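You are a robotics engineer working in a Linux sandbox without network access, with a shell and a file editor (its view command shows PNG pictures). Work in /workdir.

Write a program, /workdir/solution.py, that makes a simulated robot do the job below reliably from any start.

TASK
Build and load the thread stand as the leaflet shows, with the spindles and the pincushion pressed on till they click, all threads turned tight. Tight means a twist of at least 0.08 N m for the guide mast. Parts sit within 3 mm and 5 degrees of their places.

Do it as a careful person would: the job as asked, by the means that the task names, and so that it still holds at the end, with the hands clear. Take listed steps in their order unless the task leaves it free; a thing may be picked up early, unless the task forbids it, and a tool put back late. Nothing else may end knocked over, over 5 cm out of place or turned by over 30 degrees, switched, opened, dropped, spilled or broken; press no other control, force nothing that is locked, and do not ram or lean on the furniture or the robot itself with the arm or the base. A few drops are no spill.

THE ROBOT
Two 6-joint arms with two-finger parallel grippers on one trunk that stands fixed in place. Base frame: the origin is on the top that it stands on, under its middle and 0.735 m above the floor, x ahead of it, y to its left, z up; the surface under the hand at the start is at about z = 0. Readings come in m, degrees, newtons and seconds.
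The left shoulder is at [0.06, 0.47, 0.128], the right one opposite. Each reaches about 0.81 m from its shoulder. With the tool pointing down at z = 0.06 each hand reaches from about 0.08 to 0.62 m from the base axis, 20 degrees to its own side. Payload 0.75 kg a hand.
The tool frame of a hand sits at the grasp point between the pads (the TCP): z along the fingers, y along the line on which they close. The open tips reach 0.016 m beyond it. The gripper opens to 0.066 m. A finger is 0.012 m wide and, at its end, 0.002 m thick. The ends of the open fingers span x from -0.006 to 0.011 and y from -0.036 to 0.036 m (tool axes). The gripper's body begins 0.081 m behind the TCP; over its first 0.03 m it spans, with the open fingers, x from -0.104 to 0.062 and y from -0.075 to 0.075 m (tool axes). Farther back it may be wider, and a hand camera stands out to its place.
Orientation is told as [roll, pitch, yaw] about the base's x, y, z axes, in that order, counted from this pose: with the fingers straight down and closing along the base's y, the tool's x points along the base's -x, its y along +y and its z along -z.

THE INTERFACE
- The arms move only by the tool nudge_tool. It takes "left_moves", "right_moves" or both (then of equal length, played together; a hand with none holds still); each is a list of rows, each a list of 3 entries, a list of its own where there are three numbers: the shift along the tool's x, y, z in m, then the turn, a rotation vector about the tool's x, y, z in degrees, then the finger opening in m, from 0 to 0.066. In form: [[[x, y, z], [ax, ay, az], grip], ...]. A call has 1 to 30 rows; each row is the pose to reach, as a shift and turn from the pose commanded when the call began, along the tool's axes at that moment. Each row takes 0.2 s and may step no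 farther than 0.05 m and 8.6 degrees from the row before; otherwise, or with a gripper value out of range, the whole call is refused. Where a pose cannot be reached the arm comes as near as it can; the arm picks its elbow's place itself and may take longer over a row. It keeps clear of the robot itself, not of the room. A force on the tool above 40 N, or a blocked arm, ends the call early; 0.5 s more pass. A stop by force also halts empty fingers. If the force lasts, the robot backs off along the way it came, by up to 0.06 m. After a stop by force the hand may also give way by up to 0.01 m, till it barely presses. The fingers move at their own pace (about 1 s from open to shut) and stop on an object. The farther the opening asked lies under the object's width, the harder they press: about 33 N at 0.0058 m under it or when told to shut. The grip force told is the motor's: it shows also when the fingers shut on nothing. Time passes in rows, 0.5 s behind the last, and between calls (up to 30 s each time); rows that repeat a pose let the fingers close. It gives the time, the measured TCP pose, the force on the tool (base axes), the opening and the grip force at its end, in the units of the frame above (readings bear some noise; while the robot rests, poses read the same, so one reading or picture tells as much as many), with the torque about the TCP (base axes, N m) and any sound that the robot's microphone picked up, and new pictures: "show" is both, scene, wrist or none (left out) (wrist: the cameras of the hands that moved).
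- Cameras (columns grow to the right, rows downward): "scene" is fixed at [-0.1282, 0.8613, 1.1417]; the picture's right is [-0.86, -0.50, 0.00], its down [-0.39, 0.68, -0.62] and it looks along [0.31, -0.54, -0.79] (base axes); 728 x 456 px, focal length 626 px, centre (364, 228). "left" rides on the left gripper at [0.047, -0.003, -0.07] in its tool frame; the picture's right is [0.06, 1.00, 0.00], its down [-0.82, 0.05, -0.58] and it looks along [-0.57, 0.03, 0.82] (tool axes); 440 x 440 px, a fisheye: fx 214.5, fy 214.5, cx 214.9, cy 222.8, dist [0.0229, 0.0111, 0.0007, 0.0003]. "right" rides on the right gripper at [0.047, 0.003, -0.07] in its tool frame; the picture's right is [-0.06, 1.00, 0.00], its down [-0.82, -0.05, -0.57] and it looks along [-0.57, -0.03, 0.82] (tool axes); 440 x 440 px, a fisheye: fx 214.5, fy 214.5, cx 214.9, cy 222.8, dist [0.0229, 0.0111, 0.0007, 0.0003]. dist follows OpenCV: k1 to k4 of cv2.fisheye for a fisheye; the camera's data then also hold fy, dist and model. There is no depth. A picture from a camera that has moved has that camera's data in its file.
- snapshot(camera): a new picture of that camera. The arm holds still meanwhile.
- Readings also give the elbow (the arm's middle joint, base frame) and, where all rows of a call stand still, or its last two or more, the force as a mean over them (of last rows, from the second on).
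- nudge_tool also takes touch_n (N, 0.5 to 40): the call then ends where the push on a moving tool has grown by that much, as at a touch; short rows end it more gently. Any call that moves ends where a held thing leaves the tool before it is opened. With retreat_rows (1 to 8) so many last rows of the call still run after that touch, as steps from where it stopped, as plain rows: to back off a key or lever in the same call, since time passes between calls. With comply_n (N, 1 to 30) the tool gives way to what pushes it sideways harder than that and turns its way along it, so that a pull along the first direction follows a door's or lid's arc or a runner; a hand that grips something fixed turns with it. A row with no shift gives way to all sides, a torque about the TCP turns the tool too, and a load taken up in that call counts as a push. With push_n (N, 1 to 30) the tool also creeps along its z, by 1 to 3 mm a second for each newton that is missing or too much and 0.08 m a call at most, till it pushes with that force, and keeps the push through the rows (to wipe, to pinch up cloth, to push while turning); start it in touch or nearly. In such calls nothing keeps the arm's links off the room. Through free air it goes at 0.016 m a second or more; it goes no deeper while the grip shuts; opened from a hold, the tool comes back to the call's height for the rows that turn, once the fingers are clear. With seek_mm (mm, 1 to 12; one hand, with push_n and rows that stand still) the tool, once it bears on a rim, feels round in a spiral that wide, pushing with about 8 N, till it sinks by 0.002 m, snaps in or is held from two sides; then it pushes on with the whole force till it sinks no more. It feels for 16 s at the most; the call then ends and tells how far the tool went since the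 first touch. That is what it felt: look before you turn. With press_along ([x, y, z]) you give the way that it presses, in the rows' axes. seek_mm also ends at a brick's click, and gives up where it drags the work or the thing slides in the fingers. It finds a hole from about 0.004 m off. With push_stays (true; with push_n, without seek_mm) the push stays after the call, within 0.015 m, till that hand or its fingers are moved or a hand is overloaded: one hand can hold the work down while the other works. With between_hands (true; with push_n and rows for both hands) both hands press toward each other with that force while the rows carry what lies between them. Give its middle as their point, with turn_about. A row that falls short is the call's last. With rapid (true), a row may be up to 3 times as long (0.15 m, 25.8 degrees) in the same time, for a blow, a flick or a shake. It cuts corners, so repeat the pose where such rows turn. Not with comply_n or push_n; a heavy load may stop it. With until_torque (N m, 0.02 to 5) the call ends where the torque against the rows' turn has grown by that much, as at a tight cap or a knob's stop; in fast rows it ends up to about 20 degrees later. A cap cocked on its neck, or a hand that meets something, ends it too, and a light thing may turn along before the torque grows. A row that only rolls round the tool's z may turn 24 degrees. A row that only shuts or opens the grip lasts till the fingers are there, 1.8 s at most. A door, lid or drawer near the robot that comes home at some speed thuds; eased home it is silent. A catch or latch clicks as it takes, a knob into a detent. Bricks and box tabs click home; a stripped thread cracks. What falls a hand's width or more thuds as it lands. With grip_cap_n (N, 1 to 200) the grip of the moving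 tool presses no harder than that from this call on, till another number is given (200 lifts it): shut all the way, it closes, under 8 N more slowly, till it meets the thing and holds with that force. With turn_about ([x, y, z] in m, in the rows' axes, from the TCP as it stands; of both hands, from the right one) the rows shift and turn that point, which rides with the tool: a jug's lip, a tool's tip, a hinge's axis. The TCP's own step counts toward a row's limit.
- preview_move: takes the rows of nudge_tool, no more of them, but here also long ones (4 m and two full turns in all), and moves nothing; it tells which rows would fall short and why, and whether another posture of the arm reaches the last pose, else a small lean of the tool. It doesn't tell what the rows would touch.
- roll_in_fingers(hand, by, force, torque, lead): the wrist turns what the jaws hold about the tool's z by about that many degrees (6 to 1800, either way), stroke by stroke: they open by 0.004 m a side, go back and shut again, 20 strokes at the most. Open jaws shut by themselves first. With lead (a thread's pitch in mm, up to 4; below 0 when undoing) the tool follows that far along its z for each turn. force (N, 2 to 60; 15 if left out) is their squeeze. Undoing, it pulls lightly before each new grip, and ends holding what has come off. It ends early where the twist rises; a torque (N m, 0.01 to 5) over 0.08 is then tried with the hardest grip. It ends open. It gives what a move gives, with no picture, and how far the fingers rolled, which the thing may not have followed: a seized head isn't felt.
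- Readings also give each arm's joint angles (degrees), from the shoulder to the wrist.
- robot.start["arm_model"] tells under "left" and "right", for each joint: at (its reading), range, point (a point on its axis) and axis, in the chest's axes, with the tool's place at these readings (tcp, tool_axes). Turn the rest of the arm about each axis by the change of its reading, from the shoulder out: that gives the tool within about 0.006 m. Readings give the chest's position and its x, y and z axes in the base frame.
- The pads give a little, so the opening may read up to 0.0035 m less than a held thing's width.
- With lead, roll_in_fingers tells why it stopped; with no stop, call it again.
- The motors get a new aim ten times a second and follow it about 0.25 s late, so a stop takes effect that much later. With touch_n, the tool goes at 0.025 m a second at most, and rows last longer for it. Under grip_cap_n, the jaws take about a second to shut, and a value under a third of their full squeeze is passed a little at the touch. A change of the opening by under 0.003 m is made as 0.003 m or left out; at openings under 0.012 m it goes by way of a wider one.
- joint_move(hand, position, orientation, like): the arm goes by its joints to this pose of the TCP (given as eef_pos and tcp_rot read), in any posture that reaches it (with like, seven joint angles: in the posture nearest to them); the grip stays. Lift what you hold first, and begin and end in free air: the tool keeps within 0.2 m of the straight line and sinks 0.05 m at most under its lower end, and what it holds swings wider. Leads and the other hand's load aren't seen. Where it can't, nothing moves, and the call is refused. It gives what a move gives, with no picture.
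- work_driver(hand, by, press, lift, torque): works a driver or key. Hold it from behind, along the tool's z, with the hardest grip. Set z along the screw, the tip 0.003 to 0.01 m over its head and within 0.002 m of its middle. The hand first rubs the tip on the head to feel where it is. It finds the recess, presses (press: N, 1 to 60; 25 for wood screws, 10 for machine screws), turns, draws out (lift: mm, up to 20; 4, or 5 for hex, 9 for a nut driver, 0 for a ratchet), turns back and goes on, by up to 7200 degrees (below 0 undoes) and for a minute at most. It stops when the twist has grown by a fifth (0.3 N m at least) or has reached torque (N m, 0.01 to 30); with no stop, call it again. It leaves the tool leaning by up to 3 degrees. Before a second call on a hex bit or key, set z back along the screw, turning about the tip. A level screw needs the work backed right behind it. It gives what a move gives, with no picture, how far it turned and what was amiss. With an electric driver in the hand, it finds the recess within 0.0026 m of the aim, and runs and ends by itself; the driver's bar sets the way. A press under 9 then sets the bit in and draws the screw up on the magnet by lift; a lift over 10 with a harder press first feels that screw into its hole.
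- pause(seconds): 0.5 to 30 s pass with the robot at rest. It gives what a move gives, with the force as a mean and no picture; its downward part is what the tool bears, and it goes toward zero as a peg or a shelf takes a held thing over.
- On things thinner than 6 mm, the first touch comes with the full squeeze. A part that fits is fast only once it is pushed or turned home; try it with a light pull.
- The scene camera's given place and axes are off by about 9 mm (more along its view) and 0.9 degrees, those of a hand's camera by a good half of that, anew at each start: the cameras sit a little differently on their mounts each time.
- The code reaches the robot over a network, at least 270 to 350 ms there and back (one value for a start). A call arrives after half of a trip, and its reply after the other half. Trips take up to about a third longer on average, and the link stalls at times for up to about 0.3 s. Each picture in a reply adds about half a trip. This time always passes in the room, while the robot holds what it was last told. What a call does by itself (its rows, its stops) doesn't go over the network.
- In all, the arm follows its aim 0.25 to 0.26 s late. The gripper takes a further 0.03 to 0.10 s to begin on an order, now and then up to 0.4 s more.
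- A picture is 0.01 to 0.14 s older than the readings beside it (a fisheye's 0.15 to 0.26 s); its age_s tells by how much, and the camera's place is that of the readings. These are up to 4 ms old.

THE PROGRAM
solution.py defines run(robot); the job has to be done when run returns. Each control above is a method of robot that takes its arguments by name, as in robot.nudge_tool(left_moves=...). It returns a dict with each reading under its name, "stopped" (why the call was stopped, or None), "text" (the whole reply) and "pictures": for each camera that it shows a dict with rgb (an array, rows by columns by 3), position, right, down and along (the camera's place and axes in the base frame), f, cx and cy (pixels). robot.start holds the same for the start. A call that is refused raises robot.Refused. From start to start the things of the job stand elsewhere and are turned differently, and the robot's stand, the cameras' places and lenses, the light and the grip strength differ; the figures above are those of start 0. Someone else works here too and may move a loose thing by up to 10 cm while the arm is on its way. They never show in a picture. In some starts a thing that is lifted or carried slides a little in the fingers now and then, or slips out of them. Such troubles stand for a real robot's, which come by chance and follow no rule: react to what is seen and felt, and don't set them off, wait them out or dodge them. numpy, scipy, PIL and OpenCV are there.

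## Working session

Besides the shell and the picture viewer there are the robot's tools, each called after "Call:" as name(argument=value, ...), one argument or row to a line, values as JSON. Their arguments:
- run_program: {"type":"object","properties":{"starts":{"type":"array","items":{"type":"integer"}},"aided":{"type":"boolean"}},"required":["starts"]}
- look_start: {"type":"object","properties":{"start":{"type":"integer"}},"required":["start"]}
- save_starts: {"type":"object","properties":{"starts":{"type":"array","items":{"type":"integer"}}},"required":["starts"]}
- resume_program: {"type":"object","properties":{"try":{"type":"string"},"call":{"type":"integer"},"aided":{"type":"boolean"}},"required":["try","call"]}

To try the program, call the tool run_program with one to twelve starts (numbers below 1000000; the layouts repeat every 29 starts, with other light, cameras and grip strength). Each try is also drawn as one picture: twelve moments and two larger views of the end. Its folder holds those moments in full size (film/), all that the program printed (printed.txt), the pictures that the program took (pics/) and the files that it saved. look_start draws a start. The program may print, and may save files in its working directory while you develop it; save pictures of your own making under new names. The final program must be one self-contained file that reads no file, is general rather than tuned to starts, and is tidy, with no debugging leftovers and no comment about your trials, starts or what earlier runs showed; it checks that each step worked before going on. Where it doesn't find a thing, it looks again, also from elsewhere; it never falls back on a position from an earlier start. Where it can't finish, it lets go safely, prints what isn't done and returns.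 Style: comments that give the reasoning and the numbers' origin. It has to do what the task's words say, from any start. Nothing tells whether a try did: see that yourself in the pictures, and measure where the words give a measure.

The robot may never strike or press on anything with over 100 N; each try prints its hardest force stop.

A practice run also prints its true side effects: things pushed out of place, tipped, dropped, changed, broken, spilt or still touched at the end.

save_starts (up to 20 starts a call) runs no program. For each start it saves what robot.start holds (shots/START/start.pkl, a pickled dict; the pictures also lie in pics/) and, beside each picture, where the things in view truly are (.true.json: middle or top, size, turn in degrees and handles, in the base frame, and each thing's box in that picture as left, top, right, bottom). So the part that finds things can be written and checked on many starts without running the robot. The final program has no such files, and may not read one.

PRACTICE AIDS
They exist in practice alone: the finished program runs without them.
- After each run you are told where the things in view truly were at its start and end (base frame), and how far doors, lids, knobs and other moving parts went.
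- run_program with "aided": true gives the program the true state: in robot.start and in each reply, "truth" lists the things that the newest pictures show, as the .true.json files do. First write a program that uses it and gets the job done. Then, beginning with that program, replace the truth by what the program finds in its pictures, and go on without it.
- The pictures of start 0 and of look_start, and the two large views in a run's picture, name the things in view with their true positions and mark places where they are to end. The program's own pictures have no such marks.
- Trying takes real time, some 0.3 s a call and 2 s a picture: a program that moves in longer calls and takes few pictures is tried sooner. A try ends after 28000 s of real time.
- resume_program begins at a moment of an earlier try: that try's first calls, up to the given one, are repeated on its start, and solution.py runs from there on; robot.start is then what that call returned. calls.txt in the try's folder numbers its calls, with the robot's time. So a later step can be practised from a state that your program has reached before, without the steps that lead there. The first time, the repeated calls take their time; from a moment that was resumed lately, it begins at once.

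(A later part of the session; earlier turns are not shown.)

```bash
cd /workdir; cat src/p9_job.py
```

```text
# ----------------------------------------------------------------------------
# The job, in the leaflet's order.
# ----------------------------------------------------------------------------
# place: where the part's foot ends on the plate; entry: how far over that it first meets what
# it goes on; dip: how much deeper it is then pushed, to feel if it slides on; catch: how far
# off it may be for that, from the bores' clearance and the chamfers.
Step = namedtuple("Step", "kind place entry dip catch")
SPINDLE_DEPTH, SPINDLE_HEIGHT, MAST_SHOULDER = 0.010, 0.080, 0.136
STEPS = ([Step(MAST, stud, 0.009, 0.0055, 0.0009) for stud in STUDS]
         + [Step(CUSHION, PEG, 0.009, 0.005, 0.0009)]
         + [Step(SPINDLE, hole - SPINDLE_DEPTH * UP, SPINDLE_DEPTH, 0.006, 0.0009) for hole in HOLES]
         + [Step(HOLDER, hole, SPINDLE_HEIGHT, 0.009, 0.0012) for hole in HOLES]
         + [Step(cone, hole + 0.003 * UP, SPINDLE_HEIGHT - 0.003, 0.012, 0.004) for cone, hole in zip(CONES, HOLES)]
         + [Step(bobbin, pin, 0.016, 0.007, 0.0009) for bobbin, pin in zip(BOBBINS, PINS)]
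         + [Step(BAR, np.mean(STUDS, 0) + MAST_SHOULDER * UP, 0.013, 0.012, 0.0012)])
CLICKING = [number for number, step in enumerate(STEPS) if step.kind in (CUSHION, SPINDLE)]
ATTEMPTS, PECKS = 10, 16
TIGHT = 0.1  # N m; the task asks for 0.08, and the reading is good to a few hundredths
THREAD_PITCH = 0.001  # the studs are M6
STROKE = 150 * DEG  # to either side of the last joint's middle


class Builder(Handler):
    def __init__(self, robot):
        super().__init__(robot)
        self.plate_lost = False
        self.mounted = {}  # by the number of its step, each part that was let go in its place
        self.done = set()  # the steps whose result was heard, felt or seen

    def call(self, name, **arguments):
        """A snap tells that the part under the working hand went home, a pop that it came loose again."""
        reply = super().call(name, **arguments)
        for sound in re.findall("snap|click|pop", str(reply.get("heard"))):
            number = min(CLICKING, key=lambda number: min(
                norm((arm.tool[:3, 3] - self.goal(STEPS[number]).where[:3, 3])[:2]) for arm in self.arms.values()))
            (self.done.discard if sound == "pop" else self.done.add)(number)
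        return reply

    def goal(self, step, carrier=None):
        return Goal((carrier or self.scene.plate).pose @ pose(step.place), step.entry + 0.035, FINE_SPAN)

    # The base.

    def sight_plate(self, arm):
        """A view that shows the base where it is taken to be; raise if it has gone."""
        view = self.see(arm)
        if not view.shows_plate:
            self.calibration.doubt("plate", 0.008, 0.05)
            if not self.learn(view):
                self.plate_lost = True
                raise Trouble("the base is no longer where it was")
        return view

    def seek_plate(self):
        views = []
        for offset in ((0, 0.08), (0, -0.08), (0.1, 0), (0, 0.2), (0, -0.2), (-0.1, 0)):
            view = self.see_point(self.scene.plate.middle + [*offset, 0], views)
            views += [view] * (view is not None)
            if len(views) >= 3:
                with contextlib.suppress(Trouble):
                    self.find_plate(views)
                    self.plate_lost = False
                    return
        raise Trouble("the base isn't found")

    def arrange_plate(self):
        """Slide the base, with the way cleared first, till the left hand reaches both studs."""
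        for _ in range(12):
            if awkwardness(self.scene, self.scene.plate.pose) < 1:
                return
            slide = best_slide(self.scene)
            self.note("slide to", slide.path[-1][:2, 3] / MM, yaw_of(slide.path[-1]) / DEG, [t.kind.name for t in slide.blockers], awkwardness(self.scene, slide.path[-1]))
            for thing in slide.blockers:
                self.set_aside(thing, "left", [Thing(PLATE, where) for where in slide.path])
            self.slide(slide)
        raise Trouble("the base doesn't stay where it is slid to")

    def slide(self, slide):
        plate = self.scene.plate
        for hand, (width, hold) in slide.grips.items():
            arm = self.use(hand) if hand == "left" else self.arms[hand]
            arm.grip = width + PICK_GAP
            self.travel(arm, shifted(plate.pose @ hold, 0.06 * UP))
            for height in (0.02, 0.008):
                self.sight_plate(arm)
                self.move(arm, shifted(plate.pose @ hold, height * UP), 0.45 * height)
            self.feel_down(arm, plate.pose @ hold, PAD, 0.002, 5)
            self.note("handle", hand, arm.miss(plate.pose @ hold) / MM)
        for hand, (width, _) in slide.grips.items():
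            self.arms[hand].set_grip(0)
        held = all(self.arms[hand].width > 0.4 * width for hand, (width, _) in slide.grips.items())
        if held:
            start, end = plate.pose, slide.path[-1]
            count = 2 + int(norm(end[:3, 3] - start[:3, 3]) / 0.006 + abs(wrap(yaw_of(end) - yaw_of(start))) / (2.5 * DEG))
            holds = {hand: inverse(start) @ arm.tool for hand, arm in self.arms.items()}
            self.follow({hand: [where @ hold for where in plate_path(start, end, count)[1:] + [end]] for hand, hold in holds.items()})
            # The two hands tell where the base has got to.
            before, after = (np.array([apply(where, PAD) for where in tools])[:, :2]
                             for tools in (holds.values(), [arm.tool for arm in self.arms.values()]))
            yaw = np.angle(complex(*(after[0] - after[1])) / complex(*(before[0] - before[1])))
            self.calibration.doubt("plate", 0.005, 0.05, (*(after.mean(0) - about_z(yaw)[:2, :2] @ before.mean(0)), yaw))
            self.scene.update()
        for hand, (width, _) in slide.grips.items():
            self.let_go(self.arms[hand], width + PICK_GAP, 0.06)
        for arm in self.arms.values():
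            self.sight_plate(arm)
        self.note("slid", plate.pose[:2, 3] / MM, yaw_of(plate.pose) / DEG, held)

    # Mounting a part.

    def fetch(self, step):
        """Take a part for this step in a hold in which it can be mounted; one that no hand can
        take so is first set down upright, or handed on by way of the table."""
        for hops in range(5):
            things, goal = self.scene.loose(step.kind), self.goal(step)
            if not things:
                raise Trouble(f"no {step.kind.name} is found")
            move = min((best_move(self.scene, thing, [goal]) for thing in things), key=lambda move: move.cost)
            ideal, hand = min((cost + place_station(self.scene, hand, things[0], hold, goal)[0], hand)
                              for hand in SIDE for cost, hold in holds_of(step.kind, range(-40, 41, 10)))
            self.note("fetch", step.kind.name, move.hand, "%.1f/%.1f" % (move.cost, ideal))
            if move.cost < ideal + 3 + 3 * hops:
                return self.pick(move)
            if not np.isfinite(ideal):
                break
            self.set_aside(min(things, key=lambda thing: thing.tilt), hand)
        raise Trouble(f"no hand can bring the {step.kind.name} to its place")

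    def thread_on(self, arm, step, carrier):
        """Bring the load over its stud, hole or pin and onto it; gives the tool's pose at the seat.
        The pictures place it within a millimetre or so, and each gentle peck that meets a rim rules
        out the errors for which it would have gone in."""
        load, kind, tool = arm.load, step.kind, self.carry(arm, self.goal(step, carrier))
        errors = np.random.default_rng(0).standard_normal((1500, 3)) * [0.0007, 0.0007, 0 if kind.round else 0.2 * DEG]
        errors[::5] *= 2.8
        errors[0], weights = 0, np.ones(len(errors))

        def chance(aim):
            ends = [aim - errors + [0, 1, 0] * (x * (aim - errors)[:, 2:]) for x in ((0,) if kind.round else (-0.11, 0.11))]
            return np.prod([np.exp(-(np.hypot(*end[:, :2].T) / step.catch) ** 4) for end in ends], 0)

        def aimed(aim, height):
            return turned_like(kind, self.goal(step, carrier).where @ flat_pose(*aim, height), inverse(load.in_hand), tool)

        def offset():
            where = inverse(self.goal(step, carrier).where) @ arm.tool @ load.in_hand
            return np.r_[where[:2, 3], wrap(2 * yaw_of(where)) / 2 * (not kind.round)], step.entry - where[2, 3]

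        def look():
            return self.sight_plate(arm) if carrier is self.scene.plate else self.sight(arm, carrier)

        aim, shown = errors[0], 0
        self.sight_load(arm, look())
        for peck in range(PECKS):
            self.move(arm, aimed(aim, step.entry + 0.018), 0.005)
            shown += self.sight_load(arm, look(), bumped=peck > 0)
            if shown < peck - 1:
                break
            foot = load.in_hand[:3, 3]
            self.check(arm, arm.ease(aimed(aim, step.entry + 0.011), foot, 0.003))
            self.check(arm, arm.ease(aimed(aim, step.entry + 0.0045), foot, 0.002))
            look()
            self.check(arm, arm.ease(aimed(aim, step.entry + 0.002), foot, 0.0008))
            before = offset()[0]
            touched = self.feel_down(arm, aimed(aim, step.entry - step.dip), foot, 0.0008)
            reached, sunk = offset()
            self.note("peck", kind.name, "aim", aim * [1e3, 1e3, 57], "before", before * [1e3, 1e3, 57], "at", reached * [1e3, 1e3, 57], "sunk %.1f" % (sunk / MM), touched, arm.force, "tool", (inverse(arm.tool) @ self.goal(step, carrier).where)[:3, :2] @ reached[:2] / MM)
            if sunk > step.dip * (0.45 if kind.round else 0.7):
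                return aimed(reached, 0.0)
            self.move(arm, aimed(before, step.entry + 0.026), 0.005)
            weights *= 1 - 0.85 * chance(before)
            aim = max(errors[:300], key=lambda aim: chance(aim) @ weights)
        self.refused_load = True
        raise Trouble(f"the {kind.name} doesn't go on")

    def screw(self, arm, number):
        """Turn a mast that the hand holds on the wrist's axis, stroke by stroke. Once it bears,
        it is turned on till the pads slip on it, which they do at about 0.2 N m."""
        arm.roll(arm.roll_to(-STROKE))  # backward at first, for the threads to find each other
        turned = 0.0
        for _ in range(12):
            angle = arm.roll_to(STROKE)
            bears = "torque" in (arm.roll(angle, THREAD_PITCH * angle / (2 * np.pi), until_torque=TIGHT)["stopped"] or "")
            turned += angle - arm.roll_to(STROKE)
            self.note("stroke", "%.0f" % (turned / DEG), bears, arm.width)
            arm.set_grip(MAST.width + RELEASE_GAP)
            arm.roll(arm.roll_to(-STROKE))
            arm.set_grip(0)
            if arm.width < 0.6 * MAST.width:
                break
            if bears:
                twists = [-arm.roll(25 * DEG, step=8 * DEG)[arm.hand + "_wrist_torque"][2] for _ in range(4)]
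                self.note("twists", twists)
                if sorted(np.abs(twists))[-2] > TIGHT:
                    self.done.add(number)
                    break
        arm.set_grip(MAST.width + RELEASE_GAP)
        self.lift(arm, 0.07)
        self.calibration.doubt("plate", 0.002, 0.01)
        self.sight_plate(arm)

    def press(self, arm, number, point, forces):
        """Push ever harder till it clicks, or till the hand sinks with no click."""
        top = arm.tool[2, 3]
        for force in forces:
            if number not in self.done and arm.tool[2, 3] > top - 0.007:
                arm.bear(force, point)
                self.note("press", force, "%.1f" % ((top - arm.tool[2, 3]) / MM), arm.force, number in self.done)

    def mount(self, number):
        step, plate = STEPS[number], self.scene.plate
        arm = next((arm for arm in self.arms.values() if arm.load), None) or self.fetch(step)
        thing, kind = arm.load, step.kind
        seat, foot = self.thread_on(arm, step, plate), thing.in_hand[:3, 3]
        if kind is MAST:
            arm.bear(3, foot)
        elif kind is HOLDER:
            # Guided by the hand all the way, it would pry the spindle loose; it slides the rest by itself.
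            self.feel_down(arm, shifted(seat, (step.entry - 0.028) * UP), foot, 0.002, 4)
        else:
            while arm.miss(seat)[2] < -0.02 and not self.feel_down(arm, shifted(seat, (-0.016 - arm.miss(seat)[2]) * UP), foot, 0.004, 5):
                pass
            self.feel_down(arm, shifted(seat, -0.003 * UP), foot, 0.0015, 4)
        if number in CLICKING:
            self.press(arm, number, foot, (8, 12, 16, 20))
        self.note("down", kind.name, arm.miss(seat) / MM, arm.force)
        if arm.miss(seat)[2] < -(step.entry - 0.012 if kind is HOLDER else 0.007) and number not in self.done:
            raise Trouble(f"the {kind.name} sticks on its way down")
        thing.carrier, thing.seat = plate, pose(step.place)
        self.mounted[number] = thing
        if kind is MAST:
            arm.load = None
            self.scene.things.append(thing)
            self.scene.update()
            self.screw(arm, number)
        else:
            self.let_go(arm, kind.width + RELEASE_GAP, 0.03 if kind is HOLDER else 0.06)
            self.calibration.doubt("plate", 0.001, 0.005)
            self.scene.update()
        return arm

    def reach_for(self, thing, holds, opening):
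        """Bring the better hand close over a mounted part; gives it and its pose at one of the holds."""
        tools = np.vstack([spun(thing.kind, thing.pose) @ hold for hold in holds])
        cost, index, hand = min((*best_station(self.scene, hand, tools, opening, 0.05, self.scene.without(thing), limit=FINE_SPAN), hand)
                                for hand in SIDE)
        if not np.isfinite(cost):
            raise Trouble(f"no hand reaches the {thing.kind.name}")
        arm, hold = self.use(hand), inverse(thing.pose) @ tools[index]
        arm.grip = max(opening, 0.03)
        self.travel(arm, shifted(thing.pose @ hold, 0.05 * UP))
        for height in (0.025, 0.012):
            views = views_of(thing.middle, [self.sight_plate(arm)], self.scene.without(thing))
            # Till it is fast, it may lean in its seat.
            where, merit = fit_pose(thing.kind, views, thing.pose, 0.0012, 0.0005, 1.5 * DEG)
            self.note("reach", thing.kind.name, (apply(where, 2 * thing.kind.middle) - apply(thing.pose, 2 * thing.kind.middle)) / MM, "%.2f" % merit)
            grip = apply(hold, PAD) * UP
            tool = shifted(thing.pose @ hold, (merit > SURE) * (apply(where, grip) - apply(thing.pose, grip)) * [1, 1, 0])
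            self.move(arm, shifted(tool, height * UP), 0.005)
        return arm, tool

    def press_on_top(self, number):
        """Press with the shut fingertips, as a part that needs more than their friction slides in them."""
        thing = self.mounted[number]
        arm, tool = self.reach_for(thing, [holding(2 * thing.kind.middle[2], lean * DEG, TIPS) for lean in (0, 15, -15)], 0.0)
        arm.set_grip(0)
        self.check(arm, arm.ease(shifted(tool, 0.006 * UP), TIPS, 0.002))
        self.feel_down(arm, shifted(tool, -0.004 * UP), TIPS)
        self.press(arm, number, TIPS, (8, 13, 18, 23, 28, 33))
        arm.bear(0)
        self.lift(arm, 0.04)

    def seated(self, number, arm):
        """Whether a part is seen in its place; if the first look leaves doubt, there are two more."""
        thing, views = self.mounted[number], [self.sight_plate(arm)]
        for _ in range(3):
            near = views_of(thing.middle, views, self.scene.without(thing))
            where, merit = fit_pose(thing.kind, near, thing.pose, 0.0008, 0.002, 0.7 * DEG, 0 if thing.kind.round else 0.3 * DEG)
            self.note("seated", thing.kind.name, (where[:3, 3] - thing.pose[:3, 3]) / MM, "%.2f" % merit)
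            if DEBUG and near: DEBUG("picture", near[0], where, thing.kind)
            if merit > SURE and norm(where[:3, 3] - thing.pose[:3, 3]) < 0.004:
                return True
            views += filter(None, [self.see_point(thing.middle, views)])
        return False

    def advance(self, number):
        """Do what is still to be done of a step."""
        kind, arm = STEPS[number].kind, min(self.arms.values(), key=lambda arm: arm.tool[2, 3])
        if number not in self.mounted:
            if kind is MAST:
                self.arrange_plate()
            arm = self.mount(number)
        if number in self.done:
            return
        thing = self.mounted[number]
        if kind is MAST:
            arm, tool = self.reach_for(thing, [hold for _, hold in holds_of(MAST, [0])], 0.03)
            self.feel_down(arm, tool, PAD, 0.002, 5)
            arm.set_grip(0)
            self.screw(arm, number)
        elif number in CLICKING:
            self.press_on_top(number)
        if number in self.done:
            return
        if not self.seated(number, arm):
            self.scene.forget(self.mounted.pop(number))
            self.lost_at = thing.middle
            raise Trouble(f"the {kind.name} isn't in its place")
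        if kind is MAST or number in CLICKING:
            raise Trouble(f"the {kind.name} isn't fast")
        self.done.add(number)

    def recover(self, step):
        """Get the hands up and find again what is lost."""
        for arm in self.arms.values():
            if arm.load is None:
                arm.set_grip(min(arm.width + PICK_GAP, OPEN))
            points = placed([arm.tool], bulk(arm.width, arm.load))[0]
            near = [thing.points[:, 2].max() for thing in self.scene.things if thing.kind not in (POST, EASEL)
                    and thing.distance(points).min() < 0.006]
            if near:
                self.lift(arm, max(0.01, max(near) + 0.015 - points[:, 2].min()))
        if self.plate_lost:
            self.seek_plate()
        self.search(near=self.lost_at)

    def build(self):
        failures, upset = [0] * len(STEPS), False
        while len(self.done) < len(STEPS):
            number = min(set(range(len(STEPS))) - self.done)
            try:
                if upset:
                    self.recover(STEPS[number])
                upset = False
                self.advance(number)
                if DEBUG: DEBUG("step", self, number)
            except Trouble as trouble:
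                print(f"{STEPS[number].kind.name}: {trouble}")
                self.note("TROUBLE", trouble)
                if DEBUG: DEBUG("trouble", self, number)
                failures[number], upset = failures[number] + 1, True
                if failures[number] == ATTEMPTS:
                    raise
        for arm in self.arms.values():
            self.rest(arm)
```

```bash
cd /workdir; cat src/p7_planning.py
```

```text
# ----------------------------------------------------------------------------
# Planning: which poses suit an arm, and how far the hand keeps from things.
# ----------------------------------------------------------------------------
HAND_BODY = np.vstack([solid.points(0.018) for solid in HAND.solids[:-1]])
# A finger's cross-section at some z: x from and to, y (outward from the pad's face) from and to.
FINGER_SECTIONS = np.array([(-72, -20, 20, 5, 29), (-55, -27, 29, 5, 29), (-40, -22, 24, 4, 26), (16, -3, 9, 0, 2)])
FINGER = MM * np.array([(x, y, z) for z in (16, 12, 7, 1, -6, -14, -23, -33, -44, -55, -68)
                        for section in [[np.interp(z, FINGER_SECTIONS[:, 0], c) for c in FINGER_SECTIONS.T[1:]]]
                        for x in np.linspace(*section[:2], 3 if z > 0 else 5) for y in section[2:]])
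LOOSE_TOP = 0.095  # over the tallest loose part, a cone on the mat
NEAR = 0.04  # what is farther off than this is of no concern
Bulk = namedtuple("Bulk", "points margins")


def bulk(opening=None, load=None):
    """Points on the hand, with its fingers if an opening is given, and on what it holds.
    Their margins allow for the gaps between them and for the errors of calibration."""
    parts = [(HAND_BODY, np.full(len(HAND_BODY), 0.008))]
    if opening is not None:
        parts += [((FINGER + opening / 2 * EY) * [1, side, 1], 0.002 + 0.04 * (0.016 - FINGER[:, 2])) for side in (1, -1)]
    if load is not None:
        parts += [(apply(load.in_hand, load.kind.points), np.full(len(load.kind.points), 0.003))]
    return Bulk(*map(np.concatenate, zip(*parts)))


def placed(tools, body):
    """The points of a bulk at each of these tool poses."""
    tools = np.asarray(tools)
    return body.points @ tools[:, :3, :3].transpose(0, 2, 1) + tools[:, None, :3, 3]


def lowest(tools, body):
    return placed(tools, body)[..., 2].min(1)


def clearance(scene, tools, body, things):
    """For each tool pose, how far the hand stays from the things and from the ground."""
    points = placed(tools, body)
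    margins = np.broadcast_to(body.margins, points.shape[:2])
    # A fingertip may all but graze the ground or the plate, so a gap to them counts fourfold.
    level_margins = 2.2 * (margins - 0.002)
    gaps = np.minimum(4 * (points[..., 2] - scene.ground(points) - level_margins), NEAR)
    gaps = np.minimum(gaps, scene.off_walls(points) - margins)
    for thing in things:
        corners = thing.points
        low, high = corners.min(0) - NEAR, corners.max(0) + NEAR
        near = points[..., 2] < high[2]
        near[near] = ((points[near] > low) & (points[near] < high)).all(1)
        local = apply(inverse(thing.pose), points[near])
        for solid in thing.kind.solids if len(local) else ():
            distance = solid.distance(local)
            gap = 4 * (distance - level_margins[near]) if solid is PLATE.solids[0] else distance - margins[near]
            gaps[near] = np.minimum(gaps[near], gap)
    return gaps.min(1)


# From the shoulder to the wrist. The stretched arm has 0.606 m, but the nearer it comes to that,
# the farther the play of its joints throws the tool.
FINE_SPAN, FULL_SPAN = 0.572, 0.59
# Farther back than this, the right upper arm meets the wall behind it.
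SHOULDER_LIMIT = {"left": -35 * DEG, "right": -12 * DEG}


def strain(hand, tool, limit=FULL_SPAN):
    """How ill a pose suits the arm: 0 at best, about 1 near a limit, infinite beyond it."""
    span = norm(tool[:3, 3] - HAND_LENGTH * tool[:3, 2] - SHOULDER[hand])
    if span > limit:
        return np.inf
    _, shoulder, _, roll, pitch, spin = joints_for(hand, tool) / DEG
    if shoulder * DEG < SHOULDER_LIMIT[hand] or not 22 < pitch < 119 or abs(spin) > 165 or abs(roll) > 100:
        return np.inf
    return ((max(0, span - 0.5) / 0.065) ** 2 + (max(0, 45 - pitch) / 25) ** 2 + (min(0, shoulder + 5) / 30) ** 2
            + 0.5 * (roll / 80) ** 2 + 0.3 * (spin / 165) ** 2)


def crowding(gap):
    """The cost of a clearance: 0 from 12 mm on, infinite under 0."""
    return np.where(gap < 0, np.inf, 2 * np.maximum(0, 1 - gap / 0.012) ** 2)


def holding(height, lean, pad=PAD):
    """The tool's pose in the frame of a part that it holds at this height and lean."""
    return pose(height * UP, tool_axes(0, lean)) @ pose(-pad)


def best_station(scene, hand, tools, opening, rise, things, thing=None, limit=FULL_SPAN):
    """Of these tool poses, the one that the hand can best come down to from rise m above,
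    as (cost, index). Only the hand's body has to keep off the thing that it is about."""
    costs = np.array([strain(hand, tool, limit) if tool[2, 2] < -0.45 else np.inf for tool in tools])
    for index in np.flatnonzero(np.isfinite(costs)):
        lean = angle_between(tools[index][:3, 2], -UP)
        costs[index] += 0.3 * strain(hand, shifted(tools[index], rise * UP)) + (lean / (50 * DEG)) ** 2
    gaps = np.full(len(tools), NEAR)
    for height in np.linspace(0, rise, int(rise / 0.035) + 2):
        live = np.flatnonzero(np.isfinite(costs) & (gaps >= 0))
        if len(live):
            raised = pose(height * UP) @ np.asarray(tools)[live]
            gaps[live] = np.minimum(gaps[live], clearance(scene, raised, bulk(opening), things))
            if thing is not None and height == 0:
                gaps[live] = np.minimum(gaps[live], clearance(scene, raised, bulk(), [thing]))
    costs += crowding(gaps)
    return costs.min(), int(costs.argmin())


def within_reach(hand, tool):
    """The pose, drawn toward the shoulder or pushed from it as far as the arm needs, or None."""
    outward = unit((tool[:3, 3] - SHOULDER[hand]) * [1, 1, 0])
    trials = (shifted(tool, shift * outward) for shift in sorted(np.linspace(-0.2, 0.2, 21), key=abs))
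    return next((trial for trial in trials if strain(hand, trial) < np.inf), None)


def swing(hand, a, b):
    """Rows from a to b along which every joint turns evenly."""
    first, last = joints_for(hand, a), joints_for(hand, b)
    rough = [forward(hand, q) for q in np.linspace(first, last, 9)]
    twists = np.array([to_twist(inverse(p) @ q) for p, q in zip(rough, rough[1:])])
    count = 8 * max(np.linalg.norm(twists[:, :3], axis=1).max() / ROW_SHIFT,
                    np.linalg.norm(twists[:, 3:], axis=1).max() / ROW_TURN)
    return [forward(hand, q) for q in np.linspace(first, last, int(count) + 2)[1:-1]] + [b]


def route(scene, arm, goal, things):
    """Rows to a pose in free air: up, across and down. They keep 0.03 m from all things where
    they can, as the arm cuts corners, and over the cones' height, as things may have been moved."""
    start, body = arm.tool, bulk(max(arm.grip, arm.width), arm.load)
    allowed = min(0.005, clearance(scene, [start, goal], body, things).min() - 0.002)

    def cost_of(path):
        gaps = clearance(scene, path, body, things)
        return 0.02 * len(path) + (np.maximum(0, 1 - gaps / 0.03) ** 2).sum() if gaps.min() >= allowed else np.inf

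    def way_out(end, height, shifts):
        """The best straight way from an end of the route up to a height: (cost, its upper end)."""
        if end[2, 3] >= height and len(shifts) == 1:
            return 0.0, end
        tops = [within_reach(arm.hand, shifted(end, [*shift, max(0, height - end[2, 3])])) for shift in shifts]
        return min(((cost_of(between(end, top, 0.02)), top) for top in tops if top is not None),
                   key=lambda option: option[0], default=(np.inf, None))

    best = (np.inf, None)
    slanted = [0.08 * about_z(angle)[:2, 0] for angle in DEG * np.arange(0, 360, 45)]
    for shifts in ([(0, 0)], slanted):
        for height in np.arange(min(start[2, 3], goal[2, 3]), 0.42, 0.035) if best[0] > 5 else ():
            (rising, up), (sinking, over) = way_out(start, height, shifts), way_out(goal, height, shifts)
            if rising + sinking < best[0]:
                across = swing(arm.hand, up, over)
                cost = rising + sinking + cost_of(across) + 0.3 * np.clip((LOOSE_TOP - lowest(across, body)) / 0.03, 0, 1).sum()
                if cost < best[0]:
                    best = cost, (between(start, up, 0.02, ROW_TURN) + [up] if up is not start else []) + across + (
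                        [over] + between(over, goal, 0.015, ROW_TURN) if over is not goal else [])
    if best[1] is None:
        raise Trouble(f"the {arm.hand} hand has no free way")
    return best[1]


def viewpoint(scene, hand, point, earlier):
    """A pose from which the hand sees a point well and from elsewhere than the earlier views,
    as (cost, pose). It stays over the cones' height."""
    tools = [pose(point, tool_axes(yaw, lean)) @ pose((aside, 0, -distance))
             for yaw in DEG * np.arange(0, 360, 20) for lean in DEG * np.array([-40, -20, 0, 20])
             for distance in (0.14, 0.2) for aside in (0.0, 0.07)]
    tools = [tool for tool in tools if strain(hand, tool) < np.inf]
    if not tools:
        return np.inf, None
    eyes = (tools @ scene.calibration.camera_in_tool(hand))[:, :3, 3]
    rays = np.linspace(point + 0.04 * unit(eyes - point), eyes, 30, axis=1)
    costs = (np.array([0.5 * strain(hand, tool) for tool in tools]) + 5 * np.linalg.norm(eyes - point, axis=1)
             + 3 * (1 - unit(eyes - point)[:, 2])
             + crowding(np.minimum(clearance(scene, tools, bulk(OPEN), scene.things) - 0.015,
                                   lowest(tools, bulk(OPEN)) - LOOSE_TOP)))
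    for thing in scene.things:
        costs += thing.distance(rays).min(1) < 0.012
    for view in earlier:
        costs += 2 * np.maximum(0, 1 - np.linalg.norm(eyes - view.camera[:3, 3], axis=1) / 0.12)
    return costs.min(), tools[costs.argmin()]


def spun(kind, where):
    """The poses of a part that can't be told from this one."""
    return where @ np.array([pose(rotation=about_z(angle)) for angle in DEG * np.arange(0, 360, 10 if kind.round else 180)])


def turned_like(kind, where, hold, tool):
    """The tool's pose at this hold on a part, spun round it to be most like another pose."""
    rest = where[:3, :3].T @ tool[:3, :3] @ hold[:3, :3].T
    angle = np.arctan2(rest[1, 0] - rest[0, 1], rest[0, 0] + rest[1, 1])
    return where @ pose(rotation=about_z(angle if kind.round else np.pi * round(angle / np.pi))) @ hold


PICK_GAP, RELEASE_GAP = 0.015, 0.009  # by how much the fingers open beyond a part's width
# where: the part's pose; rise: from how high it comes down; limit: of the arm's span there
Goal = namedtuple("Goal", "where rise limit")
Move = namedtuple("Move", "cost hand thing hold goal")
NO_MOVE = Move(np.inf, None, None, None, None)


def pick_rise(thing):
    return 0.053 if thing.kind is MAST else 0.075


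def pick_opening(thing):
    across = thing.kind.width if thing.tilt < 50 * DEG else 2 * thing.kind.radius
    return min(OPEN, across + PICK_GAP)


def pick_station(scene, hand, thing, hold):
    tools = spun(thing.kind, thing.pose) @ hold
    cost, index = best_station(scene, hand, tools, pick_opening(thing), pick_rise(thing), scene.without(thing), thing)
    return cost, tools[index]


def place_station(scene, hand, thing, hold, goal):
    tools = spun(thing.kind, goal.where) @ hold
    cost, index = best_station(scene, hand, tools, thing.kind.width + RELEASE_GAP, goal.rise,
                               scene.without(thing), limit=goal.limit)
    return cost, tools[index]


def holds_of(kind, leans):
    # A mast is screwed on by rolling the wrist, so it has to lie on the wrist's axis.
    return [(3.0 * (kind is MAST and lean != 0), holding(kind.grip, lean * DEG, PAD * [0, 1, 1] if kind is MAST else PAD))
            for lean in leans]


def best_move(scene, thing, goals, penalties=None):
    """The hand, the hold and the goal with which a part is best taken and put down."""
    picks, best = [], NO_MOVE
    leans = range(-50, 51, 10) if thing.tilt < 50 * DEG else range(-150, 151, 5)
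    for hand, (cost, hold) in itertools.product(SIDE, holds_of(thing.kind, leans)):
        cost += pick_station(scene, hand, thing, hold)[0]
        picks += [(cost, hand, hold)] * bool(np.isfinite(cost))
    picks.sort(key=lambda pick: pick[0])
    for goal, penalty in zip(goals, penalties or [0] * len(goals)):
        for cost, hand, hold in picks:
            if cost + penalty < best.cost - 0.3:
                cost += penalty + place_station(scene, hand, thing, hold, goal)[0]
                best = Move(cost, hand, thing, hold, goal) if cost < best.cost else best
    return best


def discomfort(hand, xy):
    """0 in the ring round a shoulder in which its hand works best, 1 at 0.07 m outside of it."""
    return (np.maximum(0, abs(np.linalg.norm(xy - SHOULDER[hand][:2], axis=-1) - 0.39) - 0.09) / 0.07) ** 2


def free_spots(scene, thing, tilt, hands, keep_out):
    """Level places with room round them that these hands reach, as goals and their penalties."""
    kind, others, found = thing.kind, scene.without(thing) + list(keep_out), []
    grid = np.mgrid[0.12:0.53:0.02, -0.44:0.58:0.02].reshape(2, -1).T
    grid = grid[sum(discomfort(hand, grid) for hand in hands) < 6]
    for yaw in DEG * np.arange(0, 360 if tilt else 1 if kind.round else 180, 30 if tilt else 15):
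        rotation = about_z(yaw) @ about_y(tilt)
        outline = cv2.convexHull(np.float32((kind.points - kind.middle) @ rotation[:2].T))[:, 0]
        rim = np.vstack([np.linspace(a, b, int(norm(b - a) / 0.02) + 1, False) for a, b in zip(outline, np.roll(outline, 1, 0))])
        points = np.dstack([grid[:, None] + rim + 0.008 * unit(rim), np.full((len(grid), len(rim)), 0.016)])
        floor = scene.ground(points)
        room = np.min([other.distance(points).min(1) for other in others], 0)
        costs = (sum(discomfort(hand, grid) for hand in hands) + 3 * np.maximum(0, 1 - room / 0.055) ** 2
                 + 1.5 * np.linalg.norm(grid - thing.middle[:2], axis=1) + (floor[:, 0] == 0) * (2 if kind is HOLDER else 0.3))
        usable = (np.ptp(floor, axis=1) == 0) & (room > 0.008) & (scene.on_table(points).min(1) > 0.06)
        found += [(costs[i], grid[i], rotation) for i in np.flatnonzero(usable)]
    chosen = []
    for cost, xy, rotation in sorted(found, key=lambda spot: spot[0]):
        if len(chosen) < 16 and all(norm(xy - other) > 0.03 or other_rotation is not rotation for _, other, other_rotation in chosen):
            chosen.append((cost, xy, rotation))
    return [Goal(scene.rested(kind, xy, rotation), 0.06, FULL_SPAN) for _, xy, rotation in chosen], [cost for cost, _, _ in chosen]


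# ----------------------------------------------------------------------------
# Where the base should stand. A mast can be screwed on only with the hand straight
# down, and only the left hand reaches the rack, so both studs have to be near it.
# ----------------------------------------------------------------------------
MOUNTS = np.array([*STUDS, PEG, *HOLES, *PINS])
PLATE_RIM = Solid(PLATE_HALF / MM, 10, 10).points(0.02)
# What two hands can pinch to slide the base: a place on it, the pads' height and the width.
HANDLES = [(pin, 0.0105, 0.005) for pin in PINS[::2]] + [(stud, 0.0085, 0.006) for stud in STUDS] + [(PEG, 0.0085, 0.008)]
Slide = namedtuple("Slide", "path grips blockers")


def awkwardness(scene, where):
    """Under 1 where the whole job can be done with the base at this pose."""
    reach = np.linalg.norm(apply(where, MOUNTS)[:, :2] - SHOULDER["left"][:2], axis=1)
    inset = (MAT_HALF - abs(apply(inverse(scene.mat) @ where, MOUNTS)[:, :2])).min()
    room = min(thing.distance(apply(where, PLATE_RIM)).min() for thing in scene.all(RACK) + scene.all(EASEL))
    return ((max(0, reach[:2].max() - 0.49) / 0.025) ** 2 + (max(0, reach.max() - 0.52) / 0.04) ** 2
            + (max(0, 0.29 - reach.min()) / 0.05) ** 2 + (max(0, 0.006 - inset) / 0.008) ** 2
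            + (max(0, 0.05 - room) / 0.03) ** 2)


def plate_path(start, end, count):
    turned = wrap(yaw_of(end) - yaw_of(start))
    return [flat_pose(*(start[:2, 3] + part * (end[:2, 3] - start[:2, 3])), yaw_of(start) + part * turned, MAT_TOP)
            for part in np.linspace(0, 1, count)]


def in_the_way(scene, path):
    """The things that the base would touch along a path, or stand too near to at its end."""
    found, back = [], np.array([inverse(where) for where in path])
    for thing in scene.things:
        if thing.kind is not PLATE and thing.carrier is None and norm(thing.middle - path[0][:3, 3]) < 0.7:
            points = thing.points
            points = points[points[:, 2] < 0.06][::2]
            local = np.einsum("pij,nj->pni", back[:, :2, :3], points) + back[:, None, :2, 3]
            gaps = np.linalg.norm(np.maximum(abs(local) - PLATE_HALF, 0), axis=-1).min(1)
            if gaps.min() < min(0.012, gaps[0] - 0.002) or gaps[-1] < 0.025:
                found.append(thing)
    return found


def best_slide(scene):
    """The slide that brings the base to a good place with the least turning and clearing."""
    start, options = scene.plate.pose, []
    for x, y, yaw in itertools.product(np.arange(0.24, 0.42, 0.012), np.arange(0.0, 0.32, 0.016), DEG * np.arange(0, 360, 15)):
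        end, turned = flat_pose(x, y, yaw, MAT_TOP), abs(wrap(yaw - yaw_of(start)))
        if turned < 110 * DEG and np.linalg.norm(apply(end, STUDS)[:, :2] - SHOULDER["left"][:2], axis=1).max() < 0.56:
            options.append((4 * awkwardness(scene, end) + 1.5 * turned + 5 * norm(end[:3, 3] - start[:3, 3]), end))
    ranked = []
    for cost, end in sorted(options, key=lambda option: option[0])[:300]:
        path = plate_path(start, end, 7)
        blockers = in_the_way(scene, path)
        if not any(thing.kind in (RACK, EASEL, POST, FOOT) for thing in blockers):
            ranked.append((cost + sum(1.0 if thing.kind.round else 1.5 for thing in blockers), path, blockers))
    best = (np.inf, None)
    for cost, path, blockers in sorted(ranked, key=lambda option: option[0])[:40]:
        if cost < best[0] - 1.5:
            effort, grips = best_grips(scene, path, scene.without(*blockers))
            best = (cost + effort, Slide(path, grips, blockers)) if cost + effort < best[0] else best
    if best[1] is None:
        raise Trouble("the base can't be slid to where the left hand reaches both studs")
    return best[1]


def best_grips(scene, path, things):
    """For each hand a handle's width and the tool's pose in the plate's frame, such that both
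    can follow the path; with the cost of that."""
    taken = [thing.seat[:2, 3] for thing in things if thing.carrier is scene.plate]
    riding = [thing for thing in things if scene.plate in (thing, thing.carrier)]
    standing, choices = [thing for thing in things if thing not in riding], {}
    for hand in SIDE:
        choices[hand] = []
        for place, height, width in HANDLES:
            if all(norm(place[:2] - xy) > 0.01 for xy in taken):
                holds = [pose(place, about_z(spin)) @ holding(height, lean) for spin in DEG * np.arange(0, 360, 30)
                         for lean in DEG * np.array([-15, 0, 15, 30])]
                costs = np.array([max(strain(hand, where @ hold) for where in path[::3]) + 1 + hold[2, 2] for hold in holds])
                for index in np.argsort(costs)[:6]:
                    if np.isfinite(costs[index]):
                        tools, body = [where @ holds[index] for where in path], bulk(width + PICK_GAP)
                        gap = min(clearance(scene, tools, body, standing).min(), 0.006 + clearance(scene, tools[:1], body, riding)[0])
                        hover = max(strain(hand, shifted(tool, 0.06 * UP)) for tool in tools[::6])
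                        choices[hand].append((costs[index] + crowding(gap) + 0.2 * hover, width, holds[index]))
    best = (np.inf, None)
    for left, right in itertools.product(choices["left"], choices["right"]):
        if left[0] + right[0] < best[0] and hands_apart([where @ left[2] for where in path[::3]], [where @ right[2] for where in path[::3]]):
            best = left[0] + right[0], {"left": left[1:], "right": right[1:]}
    return best


def hands_apart(lefts, rights):
    """The robot stops its hands about 0.15 m apart, and the arms must not cross."""
    for left, right in zip(lefts, rights):
        wrists = apply(left, -HAND_LENGTH * UP) - apply(right, -HAND_LENGTH * UP)
        if (norm(left[:3, 3] - right[:3, 3]) < 0.165 or norm(wrists) < 0.21 or wrists[1] < 0.08
                or Thing(HAND, right).distance(apply(left, HAND_BODY)).min() < 0.045):
            return False
    return True
```

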